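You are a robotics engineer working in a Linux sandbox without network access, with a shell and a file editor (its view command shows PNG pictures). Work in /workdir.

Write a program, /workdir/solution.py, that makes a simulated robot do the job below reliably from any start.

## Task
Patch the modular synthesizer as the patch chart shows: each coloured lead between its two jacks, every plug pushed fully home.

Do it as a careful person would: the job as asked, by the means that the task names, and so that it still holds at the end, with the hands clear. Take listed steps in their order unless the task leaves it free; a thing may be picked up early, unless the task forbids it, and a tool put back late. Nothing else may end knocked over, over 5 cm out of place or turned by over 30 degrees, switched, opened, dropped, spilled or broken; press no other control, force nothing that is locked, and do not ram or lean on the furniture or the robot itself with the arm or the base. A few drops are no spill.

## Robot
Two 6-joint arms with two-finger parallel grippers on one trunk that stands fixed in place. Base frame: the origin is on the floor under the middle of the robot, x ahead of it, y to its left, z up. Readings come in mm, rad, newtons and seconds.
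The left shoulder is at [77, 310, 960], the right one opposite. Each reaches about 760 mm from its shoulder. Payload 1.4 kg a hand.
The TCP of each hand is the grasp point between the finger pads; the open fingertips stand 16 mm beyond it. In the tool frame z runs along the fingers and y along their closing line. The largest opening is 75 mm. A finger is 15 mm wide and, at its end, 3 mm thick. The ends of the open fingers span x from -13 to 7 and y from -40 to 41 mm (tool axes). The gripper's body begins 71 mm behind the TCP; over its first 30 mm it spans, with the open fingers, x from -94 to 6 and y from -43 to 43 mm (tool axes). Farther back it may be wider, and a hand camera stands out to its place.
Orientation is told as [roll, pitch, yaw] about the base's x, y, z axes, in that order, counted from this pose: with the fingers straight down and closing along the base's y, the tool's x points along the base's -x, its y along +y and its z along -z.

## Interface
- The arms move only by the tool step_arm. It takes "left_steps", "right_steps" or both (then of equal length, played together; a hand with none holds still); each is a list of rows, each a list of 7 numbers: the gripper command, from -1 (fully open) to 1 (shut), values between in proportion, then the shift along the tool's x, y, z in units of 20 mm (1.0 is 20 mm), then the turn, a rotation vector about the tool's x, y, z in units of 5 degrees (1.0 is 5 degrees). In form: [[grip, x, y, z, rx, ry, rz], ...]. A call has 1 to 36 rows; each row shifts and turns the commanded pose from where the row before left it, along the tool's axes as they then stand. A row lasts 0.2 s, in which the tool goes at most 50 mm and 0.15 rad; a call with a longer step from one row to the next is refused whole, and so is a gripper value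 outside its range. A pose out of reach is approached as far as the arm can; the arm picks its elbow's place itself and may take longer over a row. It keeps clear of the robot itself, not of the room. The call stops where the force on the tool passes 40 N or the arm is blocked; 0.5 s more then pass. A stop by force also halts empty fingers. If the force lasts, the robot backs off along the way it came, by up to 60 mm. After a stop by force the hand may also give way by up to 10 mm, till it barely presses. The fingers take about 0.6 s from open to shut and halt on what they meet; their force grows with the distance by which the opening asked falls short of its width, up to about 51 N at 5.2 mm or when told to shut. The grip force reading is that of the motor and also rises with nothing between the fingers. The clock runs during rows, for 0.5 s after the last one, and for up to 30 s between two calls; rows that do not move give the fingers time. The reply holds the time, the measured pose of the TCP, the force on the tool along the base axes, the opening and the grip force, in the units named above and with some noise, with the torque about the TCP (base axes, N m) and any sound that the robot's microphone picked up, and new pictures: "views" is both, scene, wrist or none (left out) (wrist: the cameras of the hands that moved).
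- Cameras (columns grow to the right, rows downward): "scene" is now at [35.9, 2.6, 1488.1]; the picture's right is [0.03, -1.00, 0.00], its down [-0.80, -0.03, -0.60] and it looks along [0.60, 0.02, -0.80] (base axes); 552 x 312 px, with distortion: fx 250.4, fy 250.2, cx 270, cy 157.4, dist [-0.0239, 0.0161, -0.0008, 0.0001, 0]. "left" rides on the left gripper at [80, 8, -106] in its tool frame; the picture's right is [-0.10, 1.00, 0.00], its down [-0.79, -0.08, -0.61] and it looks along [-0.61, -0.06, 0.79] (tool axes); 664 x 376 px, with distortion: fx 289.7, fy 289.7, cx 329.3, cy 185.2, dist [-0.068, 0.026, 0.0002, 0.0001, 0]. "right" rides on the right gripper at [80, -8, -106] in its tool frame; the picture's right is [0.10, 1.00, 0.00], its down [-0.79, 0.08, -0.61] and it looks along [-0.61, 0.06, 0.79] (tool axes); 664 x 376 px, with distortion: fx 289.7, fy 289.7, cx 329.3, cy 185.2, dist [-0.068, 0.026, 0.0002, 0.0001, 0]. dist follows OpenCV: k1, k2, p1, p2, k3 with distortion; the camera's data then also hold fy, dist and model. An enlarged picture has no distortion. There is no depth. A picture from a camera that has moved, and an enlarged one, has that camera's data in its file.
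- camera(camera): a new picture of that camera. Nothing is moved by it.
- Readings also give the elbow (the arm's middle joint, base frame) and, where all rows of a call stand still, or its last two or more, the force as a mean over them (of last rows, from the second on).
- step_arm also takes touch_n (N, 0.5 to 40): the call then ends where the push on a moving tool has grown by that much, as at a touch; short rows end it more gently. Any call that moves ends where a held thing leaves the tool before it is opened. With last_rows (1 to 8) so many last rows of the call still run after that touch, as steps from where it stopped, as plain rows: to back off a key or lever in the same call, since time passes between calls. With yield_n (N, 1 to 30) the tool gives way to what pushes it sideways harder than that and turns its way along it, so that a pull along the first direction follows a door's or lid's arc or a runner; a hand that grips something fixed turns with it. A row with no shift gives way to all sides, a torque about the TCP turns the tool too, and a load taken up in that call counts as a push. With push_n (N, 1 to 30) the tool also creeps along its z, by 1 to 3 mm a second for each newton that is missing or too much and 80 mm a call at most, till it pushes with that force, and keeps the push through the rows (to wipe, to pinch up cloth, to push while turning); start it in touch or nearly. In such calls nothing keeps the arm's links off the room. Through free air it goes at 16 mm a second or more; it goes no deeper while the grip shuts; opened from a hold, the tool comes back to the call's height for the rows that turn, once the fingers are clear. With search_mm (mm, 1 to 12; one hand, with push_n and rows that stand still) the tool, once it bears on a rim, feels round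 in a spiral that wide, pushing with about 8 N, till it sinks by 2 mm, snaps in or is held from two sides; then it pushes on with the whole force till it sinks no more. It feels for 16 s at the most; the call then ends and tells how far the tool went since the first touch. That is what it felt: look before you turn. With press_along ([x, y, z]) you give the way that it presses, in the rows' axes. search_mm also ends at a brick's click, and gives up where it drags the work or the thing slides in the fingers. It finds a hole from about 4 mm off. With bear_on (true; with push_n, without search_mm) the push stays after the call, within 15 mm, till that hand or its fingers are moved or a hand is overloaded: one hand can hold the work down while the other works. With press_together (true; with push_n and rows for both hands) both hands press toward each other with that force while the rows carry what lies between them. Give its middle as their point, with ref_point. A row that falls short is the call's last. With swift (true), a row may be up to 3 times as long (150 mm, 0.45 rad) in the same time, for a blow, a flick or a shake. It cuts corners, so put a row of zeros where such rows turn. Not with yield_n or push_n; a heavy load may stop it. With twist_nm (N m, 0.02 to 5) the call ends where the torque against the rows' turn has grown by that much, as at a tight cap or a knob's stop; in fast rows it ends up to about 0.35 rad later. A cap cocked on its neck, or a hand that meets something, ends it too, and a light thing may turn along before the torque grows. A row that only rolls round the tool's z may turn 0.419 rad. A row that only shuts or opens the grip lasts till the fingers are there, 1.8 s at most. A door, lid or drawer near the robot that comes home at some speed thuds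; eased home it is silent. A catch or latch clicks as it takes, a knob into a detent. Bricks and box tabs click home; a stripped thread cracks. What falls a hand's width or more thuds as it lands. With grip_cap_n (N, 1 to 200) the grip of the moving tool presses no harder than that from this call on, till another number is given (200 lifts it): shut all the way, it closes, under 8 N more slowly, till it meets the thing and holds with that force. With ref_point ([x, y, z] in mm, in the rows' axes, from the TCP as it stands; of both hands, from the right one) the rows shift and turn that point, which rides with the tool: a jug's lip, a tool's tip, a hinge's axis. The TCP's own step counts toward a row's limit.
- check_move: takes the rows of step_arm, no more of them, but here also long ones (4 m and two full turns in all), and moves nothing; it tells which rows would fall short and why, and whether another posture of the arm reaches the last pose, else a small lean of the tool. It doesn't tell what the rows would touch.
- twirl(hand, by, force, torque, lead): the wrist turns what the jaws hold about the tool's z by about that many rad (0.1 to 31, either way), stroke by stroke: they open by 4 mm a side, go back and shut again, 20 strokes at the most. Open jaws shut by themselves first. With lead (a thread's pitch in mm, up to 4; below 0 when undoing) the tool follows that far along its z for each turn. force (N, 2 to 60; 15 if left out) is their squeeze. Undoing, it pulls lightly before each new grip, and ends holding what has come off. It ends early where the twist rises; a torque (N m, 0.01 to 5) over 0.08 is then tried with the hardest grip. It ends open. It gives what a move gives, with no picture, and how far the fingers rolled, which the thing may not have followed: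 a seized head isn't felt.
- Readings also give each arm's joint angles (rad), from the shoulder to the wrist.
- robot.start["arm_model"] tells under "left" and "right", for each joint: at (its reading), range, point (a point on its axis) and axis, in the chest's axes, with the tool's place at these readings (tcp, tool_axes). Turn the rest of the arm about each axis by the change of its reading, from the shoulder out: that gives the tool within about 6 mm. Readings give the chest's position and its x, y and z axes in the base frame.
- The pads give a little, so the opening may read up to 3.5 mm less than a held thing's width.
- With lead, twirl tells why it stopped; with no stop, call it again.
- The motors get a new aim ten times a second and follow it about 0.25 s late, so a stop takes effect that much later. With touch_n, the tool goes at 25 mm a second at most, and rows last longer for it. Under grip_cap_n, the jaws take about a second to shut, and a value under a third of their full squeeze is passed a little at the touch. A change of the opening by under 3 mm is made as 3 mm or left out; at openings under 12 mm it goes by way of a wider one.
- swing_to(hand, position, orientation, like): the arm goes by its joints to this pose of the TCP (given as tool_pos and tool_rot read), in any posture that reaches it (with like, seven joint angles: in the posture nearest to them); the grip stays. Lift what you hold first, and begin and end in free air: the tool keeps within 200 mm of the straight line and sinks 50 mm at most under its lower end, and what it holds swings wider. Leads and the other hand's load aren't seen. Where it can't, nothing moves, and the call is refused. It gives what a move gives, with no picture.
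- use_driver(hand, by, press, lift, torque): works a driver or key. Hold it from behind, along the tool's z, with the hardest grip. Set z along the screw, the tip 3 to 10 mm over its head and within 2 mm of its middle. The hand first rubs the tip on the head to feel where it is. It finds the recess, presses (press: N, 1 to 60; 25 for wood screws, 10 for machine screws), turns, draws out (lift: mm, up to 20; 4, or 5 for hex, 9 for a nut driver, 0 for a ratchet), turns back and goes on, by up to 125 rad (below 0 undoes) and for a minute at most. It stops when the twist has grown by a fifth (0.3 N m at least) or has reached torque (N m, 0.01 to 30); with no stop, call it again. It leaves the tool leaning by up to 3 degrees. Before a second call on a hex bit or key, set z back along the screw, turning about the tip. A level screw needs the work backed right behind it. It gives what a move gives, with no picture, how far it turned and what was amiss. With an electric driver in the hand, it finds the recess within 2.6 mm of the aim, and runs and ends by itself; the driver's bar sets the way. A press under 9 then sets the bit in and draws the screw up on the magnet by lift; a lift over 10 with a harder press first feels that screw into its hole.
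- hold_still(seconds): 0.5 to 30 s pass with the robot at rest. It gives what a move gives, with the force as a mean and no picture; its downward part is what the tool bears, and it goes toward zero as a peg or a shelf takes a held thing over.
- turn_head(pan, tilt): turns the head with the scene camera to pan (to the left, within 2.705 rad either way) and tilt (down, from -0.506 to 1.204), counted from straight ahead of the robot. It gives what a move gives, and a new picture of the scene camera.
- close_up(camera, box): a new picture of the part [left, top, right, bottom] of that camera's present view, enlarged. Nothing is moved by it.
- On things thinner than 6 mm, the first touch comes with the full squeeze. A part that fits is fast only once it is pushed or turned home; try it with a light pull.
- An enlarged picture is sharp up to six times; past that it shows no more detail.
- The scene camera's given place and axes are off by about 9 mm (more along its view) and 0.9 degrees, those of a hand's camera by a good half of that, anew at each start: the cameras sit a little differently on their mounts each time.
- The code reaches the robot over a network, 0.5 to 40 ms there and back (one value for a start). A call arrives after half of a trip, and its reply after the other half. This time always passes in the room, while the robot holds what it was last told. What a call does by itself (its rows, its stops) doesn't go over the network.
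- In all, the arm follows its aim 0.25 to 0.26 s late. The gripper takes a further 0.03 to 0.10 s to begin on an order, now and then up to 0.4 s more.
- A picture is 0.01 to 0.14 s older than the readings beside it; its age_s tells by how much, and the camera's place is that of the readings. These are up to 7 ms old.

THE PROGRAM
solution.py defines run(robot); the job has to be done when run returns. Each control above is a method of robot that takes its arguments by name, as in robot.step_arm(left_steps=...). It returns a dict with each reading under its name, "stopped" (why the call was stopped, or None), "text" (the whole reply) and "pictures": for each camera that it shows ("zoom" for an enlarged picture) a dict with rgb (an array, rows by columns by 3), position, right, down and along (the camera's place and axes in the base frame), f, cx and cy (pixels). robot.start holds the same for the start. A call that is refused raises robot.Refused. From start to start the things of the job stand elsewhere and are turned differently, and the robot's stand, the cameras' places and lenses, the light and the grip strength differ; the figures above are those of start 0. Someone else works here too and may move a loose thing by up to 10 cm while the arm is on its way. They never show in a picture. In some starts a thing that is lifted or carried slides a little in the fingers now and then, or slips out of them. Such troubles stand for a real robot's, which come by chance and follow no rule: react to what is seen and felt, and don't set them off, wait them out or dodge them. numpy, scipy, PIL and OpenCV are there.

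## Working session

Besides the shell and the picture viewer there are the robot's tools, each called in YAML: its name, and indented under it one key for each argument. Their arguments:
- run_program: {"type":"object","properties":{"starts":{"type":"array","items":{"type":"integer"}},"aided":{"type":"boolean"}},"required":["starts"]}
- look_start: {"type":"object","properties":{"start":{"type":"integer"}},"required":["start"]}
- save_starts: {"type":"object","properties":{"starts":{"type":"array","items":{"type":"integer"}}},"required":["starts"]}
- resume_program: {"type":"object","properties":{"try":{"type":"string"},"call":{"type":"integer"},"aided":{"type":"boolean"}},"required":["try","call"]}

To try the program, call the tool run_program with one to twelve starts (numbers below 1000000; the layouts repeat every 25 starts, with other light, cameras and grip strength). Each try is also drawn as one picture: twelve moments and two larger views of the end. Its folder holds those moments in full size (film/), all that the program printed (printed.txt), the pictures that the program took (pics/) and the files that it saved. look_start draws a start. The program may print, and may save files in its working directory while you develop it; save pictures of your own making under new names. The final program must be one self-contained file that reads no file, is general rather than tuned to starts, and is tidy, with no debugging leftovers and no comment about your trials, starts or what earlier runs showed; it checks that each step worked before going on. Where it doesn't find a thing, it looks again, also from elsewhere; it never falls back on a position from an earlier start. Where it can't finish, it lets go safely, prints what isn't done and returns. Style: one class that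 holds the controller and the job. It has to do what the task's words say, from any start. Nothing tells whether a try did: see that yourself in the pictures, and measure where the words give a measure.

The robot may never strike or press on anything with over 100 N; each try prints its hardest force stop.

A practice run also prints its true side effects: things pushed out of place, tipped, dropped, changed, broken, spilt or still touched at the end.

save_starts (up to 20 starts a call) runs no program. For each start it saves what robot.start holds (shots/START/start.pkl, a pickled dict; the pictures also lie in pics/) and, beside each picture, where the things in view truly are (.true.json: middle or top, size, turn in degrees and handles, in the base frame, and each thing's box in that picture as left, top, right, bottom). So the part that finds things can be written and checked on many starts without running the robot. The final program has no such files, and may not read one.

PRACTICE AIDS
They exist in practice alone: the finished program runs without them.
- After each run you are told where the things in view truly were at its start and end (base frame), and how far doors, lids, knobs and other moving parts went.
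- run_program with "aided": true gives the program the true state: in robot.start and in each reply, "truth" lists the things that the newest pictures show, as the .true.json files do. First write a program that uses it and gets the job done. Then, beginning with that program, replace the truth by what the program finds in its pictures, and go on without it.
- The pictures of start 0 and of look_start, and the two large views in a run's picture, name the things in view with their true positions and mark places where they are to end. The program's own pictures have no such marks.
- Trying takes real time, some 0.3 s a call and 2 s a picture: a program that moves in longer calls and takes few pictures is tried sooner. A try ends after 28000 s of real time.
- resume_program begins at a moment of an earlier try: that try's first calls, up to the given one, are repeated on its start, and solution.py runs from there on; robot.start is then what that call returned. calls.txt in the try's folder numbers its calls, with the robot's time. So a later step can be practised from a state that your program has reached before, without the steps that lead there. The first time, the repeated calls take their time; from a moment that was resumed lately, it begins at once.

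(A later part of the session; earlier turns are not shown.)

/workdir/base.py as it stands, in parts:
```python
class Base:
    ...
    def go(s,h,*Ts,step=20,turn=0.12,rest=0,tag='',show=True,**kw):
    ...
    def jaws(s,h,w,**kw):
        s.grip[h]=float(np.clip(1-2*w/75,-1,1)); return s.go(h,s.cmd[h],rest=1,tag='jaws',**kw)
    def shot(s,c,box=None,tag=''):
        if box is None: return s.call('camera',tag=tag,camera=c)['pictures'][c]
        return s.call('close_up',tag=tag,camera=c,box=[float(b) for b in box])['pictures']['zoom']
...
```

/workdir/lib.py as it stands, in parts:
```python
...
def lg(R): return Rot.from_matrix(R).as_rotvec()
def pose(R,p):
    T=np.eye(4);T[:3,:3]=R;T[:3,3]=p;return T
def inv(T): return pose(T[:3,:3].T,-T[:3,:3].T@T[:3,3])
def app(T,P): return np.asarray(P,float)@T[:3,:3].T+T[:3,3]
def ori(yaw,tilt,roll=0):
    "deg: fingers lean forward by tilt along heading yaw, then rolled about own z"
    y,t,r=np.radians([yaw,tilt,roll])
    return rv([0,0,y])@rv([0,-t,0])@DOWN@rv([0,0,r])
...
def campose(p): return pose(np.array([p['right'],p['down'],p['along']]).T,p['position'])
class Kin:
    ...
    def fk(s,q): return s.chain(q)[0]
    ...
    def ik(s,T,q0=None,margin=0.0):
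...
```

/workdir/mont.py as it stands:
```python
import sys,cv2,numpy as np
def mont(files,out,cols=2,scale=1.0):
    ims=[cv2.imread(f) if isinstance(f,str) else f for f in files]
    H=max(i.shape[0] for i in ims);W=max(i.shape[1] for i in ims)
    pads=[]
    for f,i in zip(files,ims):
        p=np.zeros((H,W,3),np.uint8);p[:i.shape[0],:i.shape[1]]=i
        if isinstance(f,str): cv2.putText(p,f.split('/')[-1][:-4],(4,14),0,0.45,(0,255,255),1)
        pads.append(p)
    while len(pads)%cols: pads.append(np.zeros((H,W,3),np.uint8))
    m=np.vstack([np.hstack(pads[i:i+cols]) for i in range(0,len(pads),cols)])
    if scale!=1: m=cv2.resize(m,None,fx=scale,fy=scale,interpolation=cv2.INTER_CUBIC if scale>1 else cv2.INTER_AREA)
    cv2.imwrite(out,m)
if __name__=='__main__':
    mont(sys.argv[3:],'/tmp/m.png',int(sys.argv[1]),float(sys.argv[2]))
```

View /tmp/m.png

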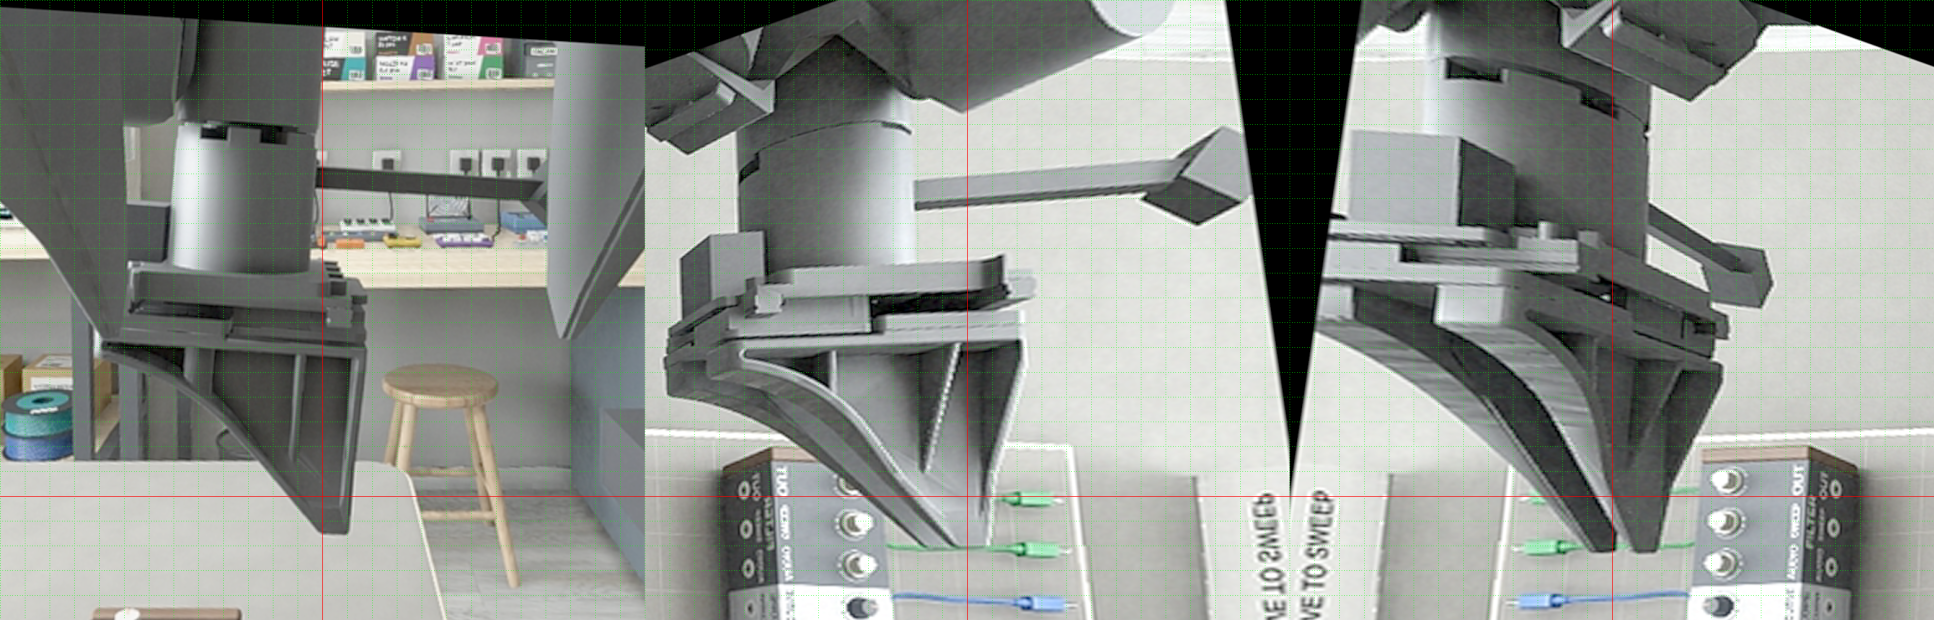

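```bash
cd /workdir; cat > reach.py <<'EOF'
from lib import *
np.set_printoptions(precision=2,suppress=True,linewidth=200)
def ikb(R,p,side):
    "batch analytic IK: R (n,3,3), p (n,3) -> q (n,6), stretch"
    W=p+R@np.array([-44.4,0,-166.3]);d=W-[60,300*side,960]
    a=np.arctan2(d[:,1],d[:,0]);er=np.stack([np.cos(a),np.sin(a),0*a],1);et=np.stack([-np.sin(a),np.cos(a),0*a],1)
    z=R[:,:,2];zr=(z*er).sum(1);zt=(z*et).sum(1);pit=np.arctan2(-z[:,2],zr)
    r=np.hypot(d[:,0],d[:,1])-20-74*np.cos(pit);h=d[:,2]+74*np.sin(pit);D=np.hypot(r,h)
    L1,L2,of=264,np.hypot(245,60),np.arctan2(60,245)
    c=(D*D-L1*L1-L2*L2)/(2*L1*L2);b=np.arccos(np.clip(c,-1,1))
    q2=np.arctan2(r,h)-np.arctan2(L2*np.sin(b),L1+L2*np.cos(b));q3=b+of
    q4=pit+np.pi/2-q2-q3;q5=np.pi/2+side*np.arcsin(np.clip(zt,-1,1))
    x0=-(er*np.sin(pit)[:,None]);x0[:,2]=-np.cos(pit)
    q6=-side*np.arctan2((np.cross(x0,R[:,:,0])*z).sum(1),(x0*R[:,:,0]).sum(1))
    return np.stack([-side*a,q2,q3,q4,q5,q6],1),D
def cloud(w):
    P=[]
    for s,f in ((20,-18),(30,-25),(45,-37),(60,-52),(70,-72)):
        for x in (f,7):
            for y in (1,-1): P+=[(x,y*w/2,16-s),(x,y*(w/2+3+.33*s),16-s)]
    P+=[(x,y,z) for x in (-94,-60,-27,6) for y in (-43,0,43) for z in (-62,-90)]
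    P+=[(-44+33*np.cos(a),33*np.sin(a),z) for a in np.arange(8)*np.pi/4 for z in (-120,-160,-200)]
    P+=[(x,0,-120) for x in (10,35,60)]
    P+=[(88+x,y,-117+z) for x,z in ((19,0),(-19,0),(0,19),(0,-19)) for y in (-22,22)]
    return np.array(P,float)
def clear(R,p,C,ys):
    P=np.einsum('nij,mj->nmi',R,C)+p[:,None]-[450,ys,749]
    def box(lo,hi):
        d=np.maximum(np.array(lo)-P,P-np.array(hi));return np.linalg.norm(np.maximum(d,0),axis=-1)+np.minimum(d.max(-1),0)
    fl=P[...,2].copy();fl[:,:16]+=15
    return np.minimum(np.minimum(box([-2,-177,-50],[86,177,70]),box([49,-160,0],[69,160,85])),fl).min(1)
if __name__=='__main__':
    d=pickle.load(open('shots/0/start.pkl','rb'))
    for h,sd in (('left',1),('right',-1)):
        K=Kin(d,h);q=np.array([.3,.5,1.2,.4,1.9,.7]);T=K.fk(q);print(ikb(T[None,:3,:3],T[None,:3,3],sd))
    rng=np.array([[-2.58,3.02],[-1.53,2.05],[.03,3.05],[-1.53,1.53],[.035,3.1],[-2.05,2.05]])
    G=np.array([(y,t,r) for y in range(-90,91,10) for t in range(0,61,3) for r in range(-180,180,10)]);R=np.array([ori(*g) for g in G]);C=cloud(24)
    for y in (-200,-100,-50,-22):
      for x,u in ((578,(0,1,0)),(600,(1,0,0)),(620,(1,0,0)),(640,(1,0,0)),(660,(1,0,0)),(680,(1,0,0)),(705,(1,0,0))):
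        p=np.array([x,y,751])-R@np.array([1,0,16]);q,D=ikb(R,p,-1)
        ok=(D<505)&((q>rng[:,0]+.1)&(q<rng[:,1]-.1)).all(1)
        cl=np.full(len(R),-99.);cl[ok]=clear(R[ok],p[ok],C,-20)
        inc=np.degrees(np.arcsin(abs(R[:,2,1])));ang=np.degrees(np.arccos(np.clip(abs(R[:,:,1]@u)/np.hypot(R[:,0,1],R[:,1,1]),0,1)))
        out=[]
        for mi,ma in ((10,60),(20,50),(30,45)):
            m=ok&(inc<mi)&(ang>ma)
            if m.any(): i=np.flatnonzero(m)[cl[m].argmax()];out.append(f'{G[i]} cl {cl[i]:.0f} inc {inc[i]:.0f} ang {ang[i]:.0f}')
            else: out.append('-')
        print(y,x,' | '.join(out))
EOF
python3 reach.py
```

```text
(array([[0.3, 0.5, 1.2, 0.4, 1.9, 0.7]]), array([458.16]))
(array([[0.3, 0.5, 1.2, 0.4, 1.9, 0.7]]), array([458.19]))
-200 578 [ 70  12 130] cl 22 inc 9 ang 61 | [ 70  18 120] cl 26 inc 16 ang 51 | [ 70  18 120] cl 26 inc 16 ang 51
-200 600 [30 18 10] cl 25 inc 3 ang 70 | [50 21 30] cl 28 inc 10 ang 68 | [50 21 30] cl 28 inc 10 ang 68
-200 620 [30 21  0] cl 34 inc 0 ang 60 | [30 21  0] cl 34 inc 0 ang 60 | [30 21  0] cl 34 inc 0 ang 60
-200 640 [30 27  0] cl 32 inc 0 ang 60 | [30 27  0] cl 32 inc 0 ang 60 | [30 27  0] cl 32 inc 0 ang 60
-200 660 [30 33  0] cl 31 inc 0 ang 60 | [30 33  0] cl 31 inc 0 ang 60 | [30 33  0] cl 31 inc 0 ang 60
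-200 680 [20 36  0] cl 30 inc 0 ang 70 | [20 36  0] cl 30 inc 0 ang 70 | [20 36  0] cl 30 inc 0 ang 70
-200 705 [20 42  0] cl 28 inc 0 ang 70 | [20 42  0] cl 28 inc 0 ang 70 | [20 42  0] cl 28 inc 0 ang 70
-100 578 [ 90  24 -20] cl 1 inc 8 ang 72 | [80 36 30] cl 1 inc 17 ang 55 | [80 42 40] cl 4 inc 25 ang 48
-100 600 [ 0 21 20] cl 6 inc 7 ang 71 | [40 21 70] cl 15 inc 20 ang 61 | [40 21 70] cl 15 inc 20 ang 61
-100 620 [ 0 27  0] cl -6 inc 0 ang 90 | [20 24 50] cl 3 inc 18 ang 63 | [40 24 80] cl 6 inc 24 ang 51
-100 640 [ 0 30 20] cl -14 inc 10 ang 73 | [ 0 27 40] cl -3 inc 17 ang 53 | [40 30 80] cl 0 inc 29 ang 52
-100 660 [30 36 10] cl -20 inc 6 ang 68 | [50 54 20] cl -10 inc 16 ang 52 | [50 48 10] cl 5 inc 7 ang 47
-100 680 [30 42  0] cl -12 inc 0 ang 60 | [50 51 20] cl -3 inc 15 ang 53 | [50 48 10] cl 8 inc 7 ang 47
-100 705 [30 48  0] cl 10 inc 0 ang 60 | [ 20  45 -20] cl 12 inc 14 ang 56 | [ 30  45 -20] cl 19 inc 14 ang 46
-50 578 [ 90  36 -10] cl 1 inc 6 ang 82 | [ 90  33 -20] cl 1 inc 11 ang 73 | [ 90  33 -20] cl 1 inc 11 ang 73
-50 600 [10 27  0] cl -6 inc 0 ang 80 | [20 21 60] cl 9 inc 18 ang 52 | [40 24 70] cl 14 inc 22 ang 62
-50 620 [ 0 30 20] cl -14 inc 10 ang 73 | [ 0 27 40] cl -3 inc 17 ang 53 | [30 27 60] cl 4 inc 23 ang 63
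-50 640 [30 36 10] cl -24 inc 6 ang 68 | [ 0 33 30] cl -19 inc 16 ang 64 | [20 30 60] cl -5 inc 26 ang 54
-50 660 [20 39  0] cl -31 inc 0 ang 70 | [50 48 20] cl -23 inc 15 ang 54 | [ 0 36 50] cl -10 inc 27 ang 46
-50 680 [30 45  0] cl -13 inc 0 ang 60 | [50 54 20] cl -6 inc 16 ang 52 | [   0   39 -130] cl 3 inc 29 ang 47
-50 705 [30 51  0] cl 3 inc 0 ang 60 | [30 51  0] cl 3 inc 0 ang 60 | [-10  51  40] cl 9 inc 30 ang 52
-22 578 [ 90  42 -10] cl 1 inc 7 ang 83 | [ 90  36 -20] cl 1 inc 12 ang 74 | [ 90  36 -20] cl 1 inc 12 ang 74
-22 600 [ 0 51  0] cl -9 inc 0 ang 90 | [10 24 50] cl 4 inc 18 ang 53 | [40 27 70] cl 9 inc 25 ang 62
-22 620 [30 33  0] cl -20 inc 0 ang 60 | [ 0 30 40] cl -10 inc 19 ang 54 | [30 30 70] cl 3 inc 28 ang 53
-22 640 [30 39  0] cl -31 inc 0 ang 60 | [   0   30 -140] cl -26 inc 19 ang 54 | [20 33 60] cl -9 inc 28 ang 55
-22 660 [30 42  0] cl -32 inc 0 ang 60 | [50 48 20] cl -23 inc 15 ang 54 | [  40   30 -100] cl -6 inc 29 ang 52
-22 680 [30 48  0] cl -15 inc 0 ang 60 | [50 54 20] cl -6 inc 16 ang 52 | [ 30  48 -20] cl -1 inc 15 ang 46
-22 705 [20 54  0] cl -6 inc 0 ang 70 | [20 54  0] cl -6 inc 0 ang 70 | [ 20  54 -30] cl -3 inc 24 ang 51
```

```bash
cd /workdir
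cat > vis.py <<'EOF'
PITCH,JACK_Z,CASE_H,CASE_D=33.0,30.0,68.0,84.0
LIGHT=np.array([1,1,0,0,0,1,1,0,0,0],bool)
JACK_Y=(4.5-np.arange(10))*PITCH
def project(p,P):
    P=np.asarray(P,float);z=np.maximum(P[...,2],1e-3);x,y=P[...,0]/z,P[...,1]/z
    if 'dist' in p:
        k1,k2,p1,p2,k3=p['dist'];r2=np.minimum(x*x+y*y,4.0);g=1+r2*(k1+r2*(k2+r2*k3))
        x,y=x*g+2*p1*x*y+p2*(r2+2*x*x),y*g+p1*(r2+2*y*y)+2*p2*x*y
    return np.stack([x*p['f']+p['cx'],y*p.get('fy',p['f'])+p['cy']],-1)
def sample(img,uv,fill=np.nan):
    uv=np.asarray(uv,np.float32);flat=uv.reshape(-1,uv.shape[-2],2)
    out=cv2.remap(img,flat,None,cv2.INTER_LINEAR,borderMode=cv2.BORDER_CONSTANT,borderValue=(fill,)*4)
    return out.reshape(uv.shape[:-1]+img.shape[2:])
def nudge(T,x): return T@pose(cv2.Rodrigues(np.asarray(x[:3],float))[0],x[3:6])
def synth_edges():
    "rows: point, tangent, direction to the brighter side, signed?"
    E=[]
    for i in np.flatnonzero(LIGHT[:-1]!=LIGHT[1:]):
        y=JACK_Y[i]-PITCH/2;s=1 if LIGHT[i] else -1
        E+=[(0,y,z,0,0,1,0,s,0,1) for z in np.arange(4,66,3.)]
        E+=[(x,y,CASE_H,1,0,0,0,s,0,1) for x in np.arange(4,82,4.)]
    for y,light in zip(JACK_Y,LIGHT):
        for a in np.arange(16)*np.pi/8:
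            c,s=np.cos(a),np.sin(a)
            if not light: E.append((0,y+7.75*c,JACK_Z+7.75*s,0,-s,c,0,-c,-s,1))
            if light and round(a*8/np.pi)%2==0: E.append((-.6,y+2.2*c,JACK_Z+2.2*s,0,-s,c,0,c,s,1))
        for d in (-11,0,11):
            E.append((0,y+d,CASE_H,0,1,0,0,0,1,0))
            if light: E.append((CASE_D,y+d,CASE_H,0,1,0,-1,0,0,0))
    return np.array(E,float)
EDGES=synth_edges()
def grey(p):
    if 'grey' not in p:
        g=p['rgb'].astype(np.float32).mean(2);p['grey']=cv2.GaussianBlur(np.log(g+20),(0,0),0.8)
    return p['grey']
def find_edges(p,img,T,E,reach,least):
    "search across each model edge; T: model in camera. returns normal, offset target, strength"
    uv=project(p,app(T,E[:,:3]));t=project(p,app(T,E[:,:3]+.2*E[:,3:6]))-uv;b=project(p,app(T,E[:,:3]+.2*E[:,6:9]))-uv
    n=t[:,::-1]*[1,-1];n/=np.linalg.norm(n,axis=1)[:,None]+1e-9
    n*=np.where((n*b).sum(1)<0,-1,1)[:,None];t=n[:,::-1]*[1,-1]
    k=np.arange(-np.ceil(reach)-1,np.ceil(reach)+1.1,.5)
    prof=sum(sample(img,uv[:,None]+k[:,None]*n[:,None]+d*t[:,None]) for d in (-1,0,1))/3
    g=np.nan_to_num(prof[:,4:]-prof[:,:-4]);k=k[2:-2]
    g=np.where(E[:,9:10]>0,g,np.abs(g))
    peak=(g[:,1:-1]>=g[:,:-2])&(g[:,1:-1]>g[:,2:])
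    i=(np.where(peak,g[:,1:-1],-1)*np.exp(-.5*(k[1:-1]/reach)**2)).argmax(1)+1;r=np.arange(len(E))
    a,m,c=g[r,i-1],g[r,i],g[r,i+1];off=k[i]+.25*(a-c)/np.minimum(a-2*m+c,-1e-6)
    ok=peak[r,i-1]&(m>least)
    return ok,n,uv+off[:,None]*n
def track(p,T,reaches=(4,2.5,1.5,1),sig=(.05,15.),hide=None):
    "T: synth in camera, refined. reaches in mm"
    T0=T;eye=inv(T)[:3,3];E=EDGES
    if eye[2]<CASE_H+12: E=E[E[:,0]<1]
    if eye[0]>-15: E=E[E[:,2]>=CASE_H]
    uv=project(p,app(T,E[:,:3]));H,W=p['rgb'].shape[:2]
    vis=(uv>2).all(1)&(uv<[W-3,H-3]).all(1)
    if hide is not None: vis&=sample(hide,uv[None],1)[0]<.5
    E=E[vis]
    if len(E)<20: return T,0,0,9
    scale=p['f']/np.median(app(T,E[:,:3])[:,2])
    for reach in reaches:
        ok,n,tg=find_edges(p,grey(p),T,E,max(reach*scale,2),.05)
        def res(x): return ((project(p,app(nudge(T,x),E[ok,:3]))-tg[ok])*n[ok]).sum(1)
        def prior(x):
            D=inv(T0)@nudge(T,x);return np.r_[cv2.Rodrigues(D[:3,:3])[0].ravel()/sig[0],D[:3,3]/sig[1]]
        s=max(.3,.25*reach*scale)
        x=least_squares(lambda x:np.r_[res(x)/s,prior(x)],np.zeros(6),loss='cauchy',x_scale=[.005]*3+[1]*3).x
        e=res(x);T=nudge(T,x)
    good=np.abs(e)<max(.7,.3*scale)
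    return T,good.sum(),len(E),np.sqrt(np.mean(e[good]**2)) if good.any() else 9
def panel_template():
    y,z=np.meshgrid(165-.5-np.arange(330),CASE_H-.5-np.arange(68));i=((165-y)//PITCH).astype(int)
    r=np.hypot(y-JACK_Y[i],z-JACK_Z)
    t=np.where(r<2.4,0,np.where(r<7.75,1,np.where(LIGHT[i],.85,np.where((z>43)&(z<66),.25,0.))))
    return t.astype(np.float32)
def search_panel(p,T,span=70):
    "coarse: slide the panel's pattern over the picture as laid on the expected panel plane"
    t=cv2.GaussianBlur(panel_template(),(0,0),1.5)[::2,::2];best=(-1,T)
    t=t-cv2.GaussianBlur(t,(0,0),6)*.7
    y,z=np.meshgrid(165-.5+span-np.arange(0,330+2*span,2),CASE_H-.5+span-np.arange(0,68+2*span,2));P=np.stack([0*y,y,z],-1)
    img=cv2.GaussianBlur(grey(p),(0,0),p['f']/T[2,3])
    for roll in (-.09,-.045,0,.045,.09):
        for yaw in (-.08,0,.08):
            for dx in (-30,-15,0,15,30):
                U=nudge(T,[roll,0,yaw,dx,0,0]);r=sample(img,project(p,app(U,P)),float(img.mean()))
                m=cv2.matchTemplate(r-cv2.GaussianBlur(r,(0,0),6)*.7,t,cv2.TM_CCOEFF_NORMED);_,s,_,(a,b)=cv2.minMaxLoc(m)
                if s>best[0]: best=(s,nudge(U,[0,0,0,0,span-2*a,span-2*b]))
    return best
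def draw(p,T,E=None,k=1):
    im=cv2.resize(p['rgb'][...,::-1],None,fx=k,fy=k,interpolation=cv2.INTER_CUBIC).copy()
    for u in (project(p,app(T,(EDGES if E is None else E)[:,:3]))+.5)*k-.5:
        if np.abs(u).max()<1e4: cv2.circle(im,tuple(int(round(a)) for a in u),1,(0,255,0),-1)
    return im
EOF
cat > t1.py <<'EOF'
exec(open('lib.py').read());exec(open('vis.py').read())
from mont import mont
np.set_printoptions(precision=2,suppress=True,linewidth=200)
S=pose(np.eye(3),[450,-20,749]);ims=[]
for run in ('004','005'):
  for e in pickle.load(open(f'runs/{run}_start0/log.pkl','rb'))['log']:
    p=e['r'].get('pictures',{}).get('right')
    if p is None: continue
    t=time.time();s,T=search_panel(p,inv(campose(p))@S);t1=time.time()-t
    T,g,n,r=track(p,T);D=inv(campose(p))@S@inv(T)
    print(e['n'],round(s,2),g,n,round(r,2),np.degrees(lg(D[:3,:3])),D[:3,3],round(t1,2),round(time.time()-t,2));ims.append(draw(p,T))
mont(ims,'/tmp/m.png',3)
EOF
python3 t1.py
cat > e3.py <<'EOF'
def job(b):
  for h,sd in (('right',-1),('left',1)):
    home=b.cmd[h].copy()
    b.jaws(h,12)
    for yaw,tilt,roll,x,y,z in [(0,25,0,370,60,900),(0,30,0,380,150,830),(0,30,0,400,60,800),(0,30,0,400,-40,800),(0,35,0,400,-120,810),(30,25,0,400,120,880),(40,25,0,480,120,900),(30,35,0,590,50,900),(40,30,60,580,50,890),(40,25,-40,520,150,900),(60,30,0,450,200,890),(0,10,0,430,100,900),(-25,20,0,400,50,880),(0,30,0,380,150,830),(0,25,0,370,60,900)]:
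        T=pose(ori(-sd*yaw,tilt,-sd*roll),[x,sd*y,z])
        if b.K[h].ik(T)[1]>.5: print('skip');continue
        b.go(h,T,rest=1,step=30,turn=.14);b.shot(h,tag='cal')
    b.go(h,pose(ori(0,10),[300,sd*380,930]),step=30,turn=.14)
  b.shot('scene')
EOF
cat lib.py base.py e3.py > solution.py
```

```text
4 0.73 280 293 0.14 [-3.26  2.25  1.15] [11.86 -9.82 -6.88] 0.16 0.43
6 0.71 229 293 0.22 [-3.4   2.35  0.92] [12.46 -9.56 -7.8 ] 0.2 0.27
47 0.67 248 293 0.22 [-3.27  2.13  0.95] [11.47 -9.2  -6.72] 0.2 0.27
3 0.69 206 293 0.17 [-1.96  2.48  1.75] [14.1  -6.79 -7.83] 0.12 0.16
8 0.69 279 293 0.22 [-3.68  3.08  0.51] [ 11.78 -17.37  -3.9 ] 0.1 0.13
```

View /tmp/m.png

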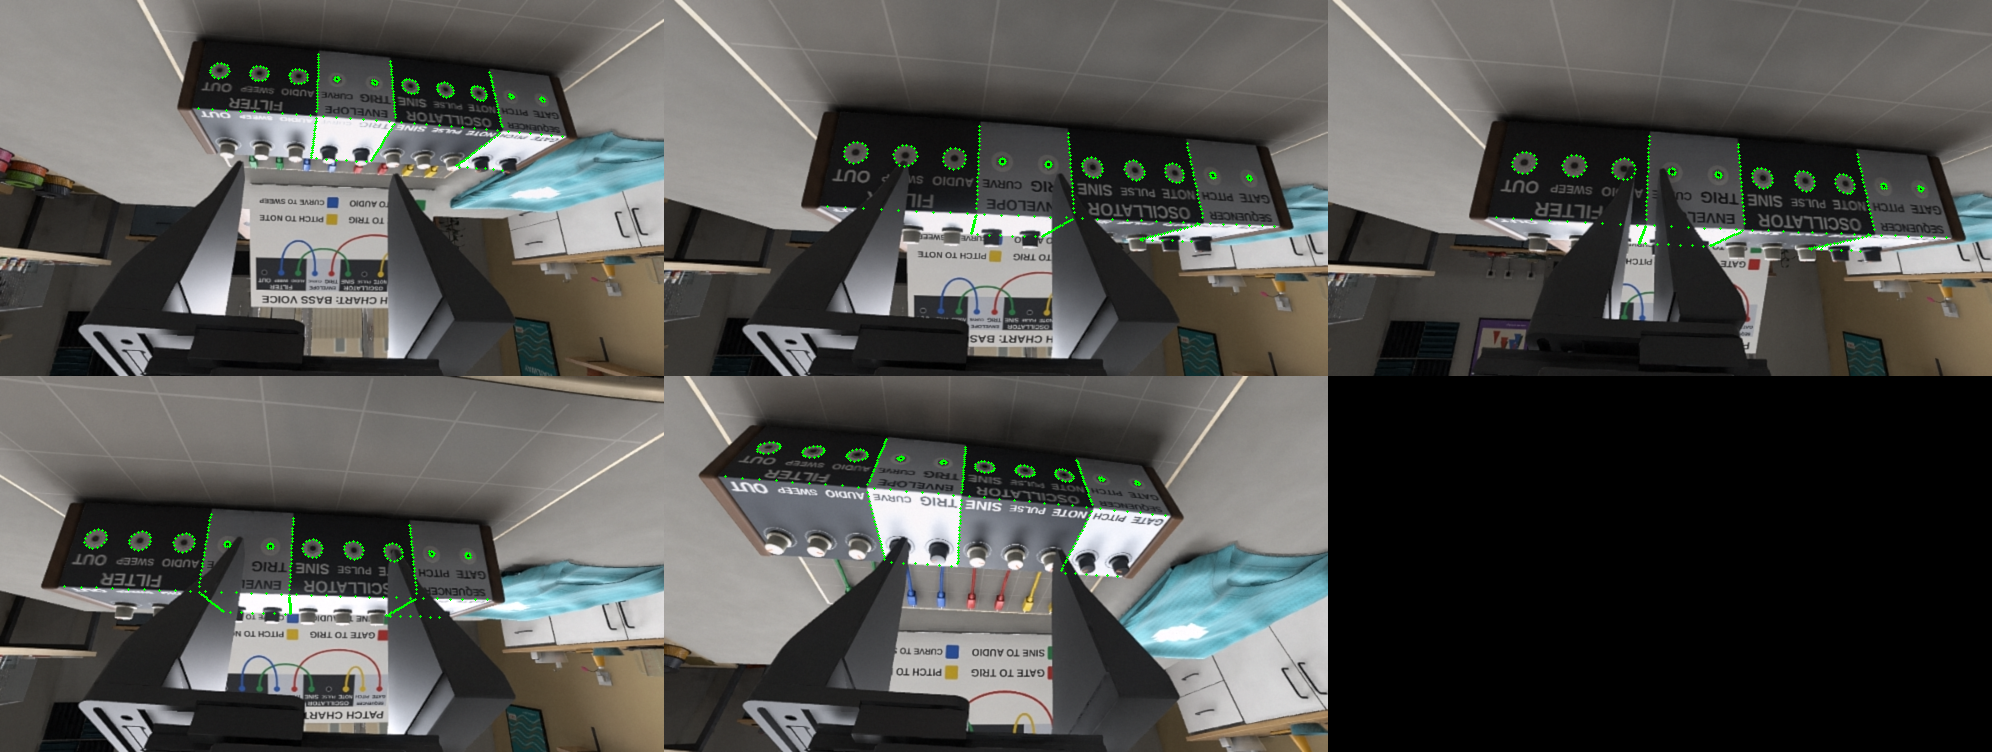

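run_program:
  starts: [0,3,8]

```text
start 0: the program ran to its end; ended at 67 s after 65 calls; force stops 0; side effects: none; picture: runs/006_start0/film.png
truly, at the start (base frame, mm): red patch lead middle [625.0, 25.0, 752.0]; patch plug middle [710.0, 47.0, 755.0], turned -90.0 degrees; patch plug middle [710.0, 3.0, 755.0], turned -90.0 degrees; yellow patch lead middle [625.0, 115.0, 752.0]; patch plug middle [710.0, 137.0, 755.0], turned -90.0 degrees; patch plug middle [710.0, 93.0, 755.0], turned -90.0 degrees; green patch lead middle [625.0, -155.0, 752.0]; patch plug middle [710.0, -133.0, 755.0], turned -90.0 degrees; patch plug middle [710.0, -177.0, 755.0], turned -90.0 degrees; blue patch lead middle [625.0, -65.0, 752.0]; patch plug middle [710.0, -43.0, 755.0], turned -90.0 degrees; patch plug middle [710.0, -87.0, 755.0], turned -90.0 degrees; modular synthesizer middle [492.0, -20.0, 791.0], turned -90.0 degrees; synthesizer work board middle [535.0, -20.0, 744.0], turned -90.0 degrees
truly, at the end (base frame, mm): red patch lead middle [625.0, 25.0, 752.0]; patch plug middle [710.0, 47.0, 755.0], turned -90.0 degrees; patch plug middle [710.0, 3.0, 755.0], turned -90.0 degrees; yellow patch lead middle [625.0, 115.0, 752.0]; patch plug middle [710.0, 137.0, 755.0], turned -90.0 degrees; patch plug middle [710.0, 93.0, 755.0], turned -90.0 degrees; green patch lead middle [625.0, -155.0, 752.0]; patch plug middle [710.0, -133.0, 755.0], turned -90.0 degrees; patch plug middle [710.0, -177.0, 755.0], turned -90.0 degrees; blue patch lead middle [625.0, -65.0, 752.0]; patch plug middle [710.0, -43.0, 755.0], turned -90.0 degrees; patch plug middle [710.0, -87.0, 755.0], turned -90.0 degrees; modular synthesizer middle [492.0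, -20.0, 791.0], turned -90.0 degrees
3 0.1
22  right t 22.4 pos [ 450.7 -198.4  887.9] err [ 0.7  1.6 -2.1] [-0.3  0.1  0.6] F [3.2, 0.9, 1.0] w 12.3 0.1
24  right t 24.8 pos [ 428.7 -101.4  899.2] err [-1.3 -1.4 -0.8] [-0.1 -0.4  0.1] F [3.3, 0.2, -0.4] w 12.3 0.1
26  right t 26.4 pos [401.8 -49.2 880.6] err [1.8 0.8 0.6] [0.2 0.  0.1] F [1.8, 1.7, 1.3] w 12.3 0.1
28  right t 28.0 pos [ 380.1 -146.4  825.9] err [ 0.1  3.6 -4.1] [-0.2  0.1  0.1] F [-0.1, -0.3, -0.8] w 12.3 0.2
30  right t 29.6 pos [369.5 -62.6 899.4] err [-0.5 -2.6 -0.6] [ 0.3 -0.3  0.2] F [-2.2, -2.6, 0.0] w 12.3 0.1
32  right t 32.4 pos [ 300.5 -379.1  932.2] err [0.5 0.9 2.2] [-0.3 -0.2  0.1] F [-2.9, 3.7, -1.4] w 12.3 0.1
33 jaws left t 33.8 pos [266.3 454.  994.4] err [ 0.1 -0.1  0. ] [0. 0. 0.] F [1.2, 0.3, 0.2] w 12.3 0.0
34  left t 37.3 pos [366.5  65.3 899. ] err [-3.5  5.3 -1. ] [ 0.2  0.2 -0. ] F [-2.9, 2.6, -0.5] w 12.3 0.1
36  left t 38.9 pos [380.3 151.  828.6] err [ 0.3  1.  -1.4] [ 0.2 -0.   0.1] F [1.5, -1.5, 0.4] w 12.3 0.1
38  left t 40.5 pos [403.   62.1 801.6] err [3.  2.1 1.6] [-0.1 -0.   0. ] F [0.8, 0.8, 0.7] w 12.3 0.1
40  left t 42.1 pos [402.1 -38.6 801.9] err [2.1 1.4 1.9] [-0.1 -0.  -0.1] F [-1.9, 2.9, 0.0] w 12.3 0.0
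42  left t 43.5 pos [ 402.9 -119.1  809.3] err [ 2.9  0.9 -0.7] [-0.2  0.  -0.4] F [-2.5, 5.0, 0.3] w 12.3 0.0
44  left t 46.1 pos [402.7 117.8 879.6] err [ 2.7 -2.2 -0.4] [ 0.1 -0.1  0. ] F [0.1, -0.4, -0.8] w 12.3 0.0
46  left t 47.5 pos [481.  120.5 901.8] err [1.  0.5 1.8] [-0.  -0.5  0.1] F [-3.2, 0.4, -1.8] w 12.3 0.1
48  left t 49.2 pos [588.9  52.4 904.4] err [-1.1  2.4  4.4] [-0.3 -0.3 -0.1] F [-13.1, 6.8, -3.5] w 12.3 0.1
50  left t 51.5 pos [578.5  49.9 885.7] err [-1.5 -0.1 -4.3] [ 0.5  0.3 -0.1] F [-11.3, 3.8, -1.9] w 12.3 0.1
52  left t 54.8 pos [519.4 147.1 896.9] err [-0.6 -2.9 -3.1] [-0.1  0.4 -0.4] F [-3.2, 0.6, -1.8] w 12.3 0.1
54  left t 56.4 pos [449.9 197.8 889.5] err [-0.1 -2.2 -0.5] [ 0.4 -0.1 -0.5] F [2.4, -0.6, 0.5] w 12.3 0.0
56  left t 58.8 pos [429.3 100.1 900.4] err [-0.7  0.1  0.4] [-0.2 -0.3 -0. ] F [-8.2, 5.7, -2.6] w 12.3 0.1
58  left t 60.5 pos [400.4  49.9 879. ] err [ 0.4 -0.1 -1. ] [-0.   0.3 -0. ] F [6.0, -4.4, 0.6] w 12.3 0.0
60  left t 62.1 pos [378.4 149.7 830.1] err [-1.6 -0.3  0.1] [ 0.2 -0.2 -0.1] F [2.0, -2.1, -0.7] w 12.3 0.0
62  left t 63.7 pos [370.4  60.  900.8] err [0.4 0.  0.8] [ 0.   0.  -0.3] F [-1.7, 3.0, -1.0] w 12.3 0.1
64  left t 66.5 pos [298.5 379.7 928.3] err [-1.5 -0.3 -1.7] [ 0.5 -0.1  0.2] F [1.7, -0.7, -0.1] w 12.3 0.1

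start 3: the program ran to its end; ended at 66 s after 65 calls; force stops 0; side effects: none; picture: runs/006_start3/film.png
truly, at the start (base frame, mm): red patch lead middle [625.0, 25.0, 752.0]; patch plug middle [710.0, 47.0, 755.0], turned -90.0 degrees; patch plug middle [710.0, 3.0, 755.0], turned -90.0 degrees; yellow patch lead middle [625.0, 115.0, 752.0]; patch plug middle [710.0, 137.0, 755.0], turned -90.0 degrees; patch plug middle [710.0, 93.0, 755.0], turned -90.0 degrees; green patch lead middle [625.0, -155.0, 752.0]; patch plug middle [710.0, -133.0, 755.0], turned -90.0 degrees; patch plug middle [710.0, -177.0, 755.0], turned -90.0 degrees; blue patch lead middle [625.0, -65.0, 752.0]; patch plug middle [710.0, -43.0, 755.0], turned -90.0 degrees; patch plug middle [710.0, -87.0, 755.0], turned -90.0 degrees; modular synthesizer middle [492.0, -20.0, 791.0], turned -90.0 degrees; synthesizer work board middle [535.0, -20.0, 744.0], turned -90.0 degrees
truly, at the end (base frame, mm): red patch lead middle [625.0, 25.0, 752.0]; patch plug middle [710.0, 47.0, 755.0], turned -90.0 degrees; patch plug middle [710.0, 3.0, 755.0], turned -90.0 degrees; yellow patch lead middle [625.0, 115.0, 752.0]; patch plug middle [710.0, 137.0, 755.0], turned -90.0 degrees; patch plug middle [710.0, 93.0, 755.0], turned -90.0 degrees; green patch lead middle [625.0, -155.0, 752.0]; patch plug middle [710.0, -133.0, 755.0], turned -90.0 degrees; patch plug middle [710.0, -177.0, 755.0], turned -90.0 degrees; blue patch lead middle [625.0, -65.0, 752.0]; patch plug middle [710.0, -43.0, 755.0], turned -90.0 degrees; patch plug middle [710.0, -87.0, 755.0], turned -90.0 degrees; modular synthesizer middle [492.0, -20.0, 791.0], turned -90.0 degrees
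22.4 pos [ 449.5 -200.   888. ] err [-0.5  0.  -2. ] [-0.3  0.3  0. ] F [2.3, 0.4, -0.2] w 11.6 0.0
24  right t 24.7 pos [ 429.9 -100.3  901.6] err [-0.1 -0.3  1.6] [ 0.3 -0.1  0.3] F [-3.0, -2.6, -0.9] w 11.6 0.0
26  right t 26.3 pos [400.  -50.7 877.4] err [ 0.  -0.7 -2.6] [-0.2  0.4 -0.1] F [1.4, 0.5, 0.2] w 11.6 0.0
28  right t 27.9 pos [ 380.2 -150.   828.5] err [ 0.2  0.  -1.5] [-0.1  0.1 -0.2] F [0.8, 1.0, -0.8] w 11.6 0.1
30  right t 29.5 pos [369.6 -61.5 900. ] err [-0.4 -1.5  0. ] [ 0.2 -0.3  0.1] F [-2.4, -2.4, -1.3] w 11.6 0.1
32  right t 32.3 pos [ 299.1 -380.1  929.8] err [-0.9 -0.1 -0.2] [-0.4 -0.1 -0.1] F [-3.3, 1.0, -2.5] w 11.6 0.1
33 jaws left t 33.6 pos [266.6 454.4 994.9] err [ 0.1 -0.1  0. ] [0. 0. 0.] F [0.0, 0.6, 0.1] w 12.4 0.0
34  left t 37.2 pos [366.9  62.4 900.1] err [-3.1  2.4  0.1] [-0.1  0.3 -0.1] F [-3.0, 3.1, -0.5] w 12.4 0.1
36  left t 38.8 pos [378.9 150.2 829.4] err [-1.1  0.2 -0.6] [0.3 0.4 0.2] F [2.0, -1.6, -0.2] w 12.4 0.0
38  left t 40.4 pos [399.4  61.5 801.4] err [-0.6  1.5  1.4] [-0.3 -0.  -0.2] F [-1.4, 2.4, 0.2] w 12.4 0.0
40  left t 41.9 pos [400.6 -39.4 801.3] err [0.6 0.6 1.3] [-0.3  0.1 -0.2] F [-2.3, 3.5, -0.3] w 12.4 0.1
42  left t 43.6 pos [ 400.9 -120.3  811.3] err [ 0.9 -0.3  1.3] [-0.4 -0.1 -0.1] F [5.6, -8.3, 0.2] w 12.4 0.1
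44  left t 46.2 pos [401.7 119.2 878.8] err [ 1.7 -0.8 -1.2] [ 0.2 -0.1  0.2] F [0.3, -1.8, -0.7] w 12.4 0.0
46  left t 47.6 pos [478.8 120.1 900.6] err [-1.2  0.1  0.6] [ 0.  -0.1  0.3] F [-3.8, 1.3, -1.1] w 12.4 0.0
48  left t 49.4 pos [589.9  49.8 902. ] err [-0.1 -0.2  2. ] [-0.4 -0.4 -0.3] F [-12.2, 6.1, -2.5] w 12.4 0.0
50  left t 51.6 pos [579.   49.1 886. ] err [-1.  -0.9 -4. ] [ 0.7  0.  -0.3] F [5.8, -2.7, 0.9] w 12.4 0.0
52  left t 55.0 pos [520.  147.8 897.5] err [ 0.  -2.2 -2.5] [-0.1  0.4 -0.1] F [4.4, -0.7, 0.7] w 12.4 0.0
54  left t 56.5 pos [450.7 199.7 889.3] err [ 0.7 -0.3 -0.7] [ 0.3  0.2 -0.3] F [3.9, -1.2, 0.1] w 12.4 0.0
56  left t 58.9 pos [429.8 100.1 900.8] err [-0.2  0.1  0.8] [-0.1 -0.4 -0.3] F [-3.4, 2.7, -1.1] w 12.4 0.1
58  left t 60.5 pos [401.3  49.6 879.9] err [ 1.3 -0.4 -0.1] [-0.3  0.1 -0.3] F [1.3, -0.2, 0.0] w 12.4 0.1
60  left t 62.1 pos [381.  149.4 829. ] err [ 1.  -0.6 -1. ] [ 0.2 -0.2  0.1] F [2.2, -3.4, -1.0] w 12.4 0.1
62  left t 63.7 pos [368.6  62.2 900.7] err [-1.4  2.2  0.7] [-0.3  0.1 -0.2] F [-0.9, 2.3, -2.6] w 12.4 0.2
64  left t 66.4 pos [299.1 380.2 930.1] err [-0.9  0.2  0.1] [ 0.6 -0.4 -0. ] F [-0.9, -1.3, -0.6] w 12.4 0.0

start 8: the program ran to its end; ended at 66 s after 65 calls; force stops 0; side effects: none; picture: runs/006_start8/film.png
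truly, at the start (base frame, mm): red patch lead middle [625.0, 25.0, 752.0]; patch plug middle [710.0, 47.0, 755.0], turned -90.0 degrees; patch plug middle [710.0, 3.0, 755.0], turned -90.0 degrees; yellow patch lead middle [625.0, 115.0, 752.0]; patch plug middle [710.0, 137.0, 755.0], turned -90.0 degrees; patch plug middle [710.0, 93.0, 755.0], turned -90.0 degrees; green patch lead middle [625.0, -155.0, 752.0]; patch plug middle [710.0, -133.0, 755.0], turned -90.0 degrees; patch plug middle [710.0, -177.0, 755.0], turned -90.0 degrees; blue patch lead middle [625.0, -65.0, 752.0]; patch plug middle [710.0, -43.0, 755.0], turned -90.0 degrees; patch plug middle [710.0, -87.0, 755.0], turned -90.0 degrees; modular synthesizer middle [492.0, -20.0, 791.0], turned -90.0 degrees; synthesizer work board middle [535.0, -20.0, 744.0], turned -90.0 degrees
truly, at the end (base frame, mm): red patch lead middle [625.0, 25.0, 752.0]; patch plug middle [710.0, 47.0, 755.0], turned -90.0 degrees; patch plug middle [710.0, 3.0, 755.0], turned -90.0 degrees; yellow patch lead middle [625.0, 115.0, 752.0]; patch plug middle [710.0, 137.0, 755.0], turned -90.0 degrees; patch plug middle [710.0, 93.0, 755.0], turned -90.0 degrees; green patch lead middle [625.0, -155.0, 752.0]; patch plug middle [710.0, -133.0, 755.0], turned -90.0 degrees; patch plug middle [710.0, -177.0, 755.0], turned -90.0 degrees; blue patch lead middle [625.0, -65.0, 752.0]; patch plug middle [710.0, -43.0, 755.0], turned -90.0 degrees; patch plug middle [710.0, -87.0, 755.0], turned -90.0 degrees; modular synthesizer middle [492.0, -20.0, 791.0], turned -90.0 degrees
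] w 12.2 0.1
22  right t 22.4 pos [ 449.4 -199.7  888.7] err [-0.6  0.3 -1.3] [-0.6  0.3  0.2] F [2.8, 1.0, -0.1] w 12.2 0.1
24  right t 24.8 pos [ 429.4 -100.5  899.4] err [-0.6 -0.5 -0.6] [-0.1 -0.1  0.2] F [-6.4, -3.8, -3.7] w 12.2 0.0
26  right t 26.3 pos [401.1 -49.9 880.2] err [1.1 0.1 0.2] [0.1 0.2 0.2] F [3.3, 2.7, 0.9] w 12.2 0.0
28  right t 27.9 pos [ 380.  -146.8  829.4] err [ 0.   3.2 -0.6] [-0.7  0.3 -0.2] F [2.9, 1.5, -0.3] w 12.2 0.0
30  right t 29.5 pos [370.6 -59.1 902.2] err [0.6 0.9 2.2] [ 0.1 -0.2  0.3] F [-2.3, -2.0, -1.1] w 12.2 0.0
32  right t 32.3 pos [ 300.  -378.3  930.4] err [0.  1.7 0.4] [-0.4 -0.1  0.2] F [-2.4, 0.6, -1.5] w 12.2 0.0
33 jaws left t 33.6 pos [266.  454.6 994.7] err [0.1 0.  0. ] [0. 0. 0.] F [0.0, -0.2, 0.1] w 11.9 0.1
34  left t 37.2 pos [369.6  60.7 902. ] err [-0.4  0.7  2. ] [-0.4  0.2 -0.1] F [-1.6, 2.1, 0.2] w 11.9 0.1
36  left t 38.7 pos [382.  148.9 830. ] err [ 2.  -1.1  0. ] [0.1 0.1 0.2] F [2.3, -3.0, 0.3] w 11.9 0.0
38  left t 40.3 pos [401.6  60.8 802.8] err [1.6 0.8 2.8] [-0.6 -0.2 -0.2] F [-4.9, 4.0, -0.2] w 11.9 0.1
40  left t 41.9 pos [397.8 -37.9 802.3] err [-2.2  2.1  2.3] [-0.5 -0.1 -0.2] F [-1.2, 2.9, 1.6] w 11.9 0.1
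42  left t 43.3 pos [ 396.7 -119.6  811. ] err [-3.3  0.4  1. ] [-0.3  0.2  0.1] F [-5.7, 10.1, 0.3] w 11.9 0.0
44  left t 45.9 pos [401.1 117.3 880.8] err [ 1.1 -2.7  0.8] [-0.  -0.3  0.5] F [1.9, -1.7, 0.5] w 11.9 0.1
46  left t 47.2 pos [476.4 120.9 900.9] err [-3.6  0.9  0.9] [-0.1 -0.2 -0.1] F [3.2, -0.7, 0.3] w 11.9 0.0
48  left t 49.0 pos [587.9  50.5 901.9] err [-2.1  0.5  1.9] [-0.5  0.1 -0.1] F [-5.6, 2.5, -1.0] w 11.9 0.1
50  left t 51.2 pos [579.2  49.4 886.9] err [-0.8 -0.6 -3.1] [ 0.4  0.  -0.1] F [3.2, -1.2, 0.4] w 11.9 0.0
52  left t 54.6 pos [518.5 148.1 897. ] err [-1.5 -1.9 -3. ] [-0.2  0.4  0.2] F [2.7, -1.8, 0.4] w 11.9 0.0
54  left t 56.2 pos [450.6 198.8 890.9] err [ 0.6 -1.2  0.9] [ 0.3  0.2 -0.3] F [3.6, -0.5, 0.3] w 11.9 0.0
56  left t 58.6 pos [430.   99.6 901.6] err [ 0.  -0.4  1.6] [-0.3 -0.1 -0.2] F [0.4, 0.1, 0.2] w 11.9 0.1
58  left t 60.2 pos [400.5  49.  879.8] err [ 0.5 -1.  -0.2] [-0.2  0.2 -0.5] F [1.9, -1.7, 0.7] w 11.9 0.0
60  left t 61.8 pos [379.3 150.4 828.1] err [-0.7  0.4 -1.9] [0.3 0.2 0.5] F [2.4, -1.8, -0.8] w 11.9 0.1
62  left t 63.3 pos [369.   63.  901.4] err [-1.   3.   1.4] [-0.2 -0.  -0.4] F [-1.1, 2.6, -1.3] w 11.9 0.0
64  left t 66.1 pos [298.4 380.8 929.4] err [-1.6  0.8 -0.6] [ 0.2 -0.2  0.3] F [0.6, 0.4, -0.2] w 11.9 0.0
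```

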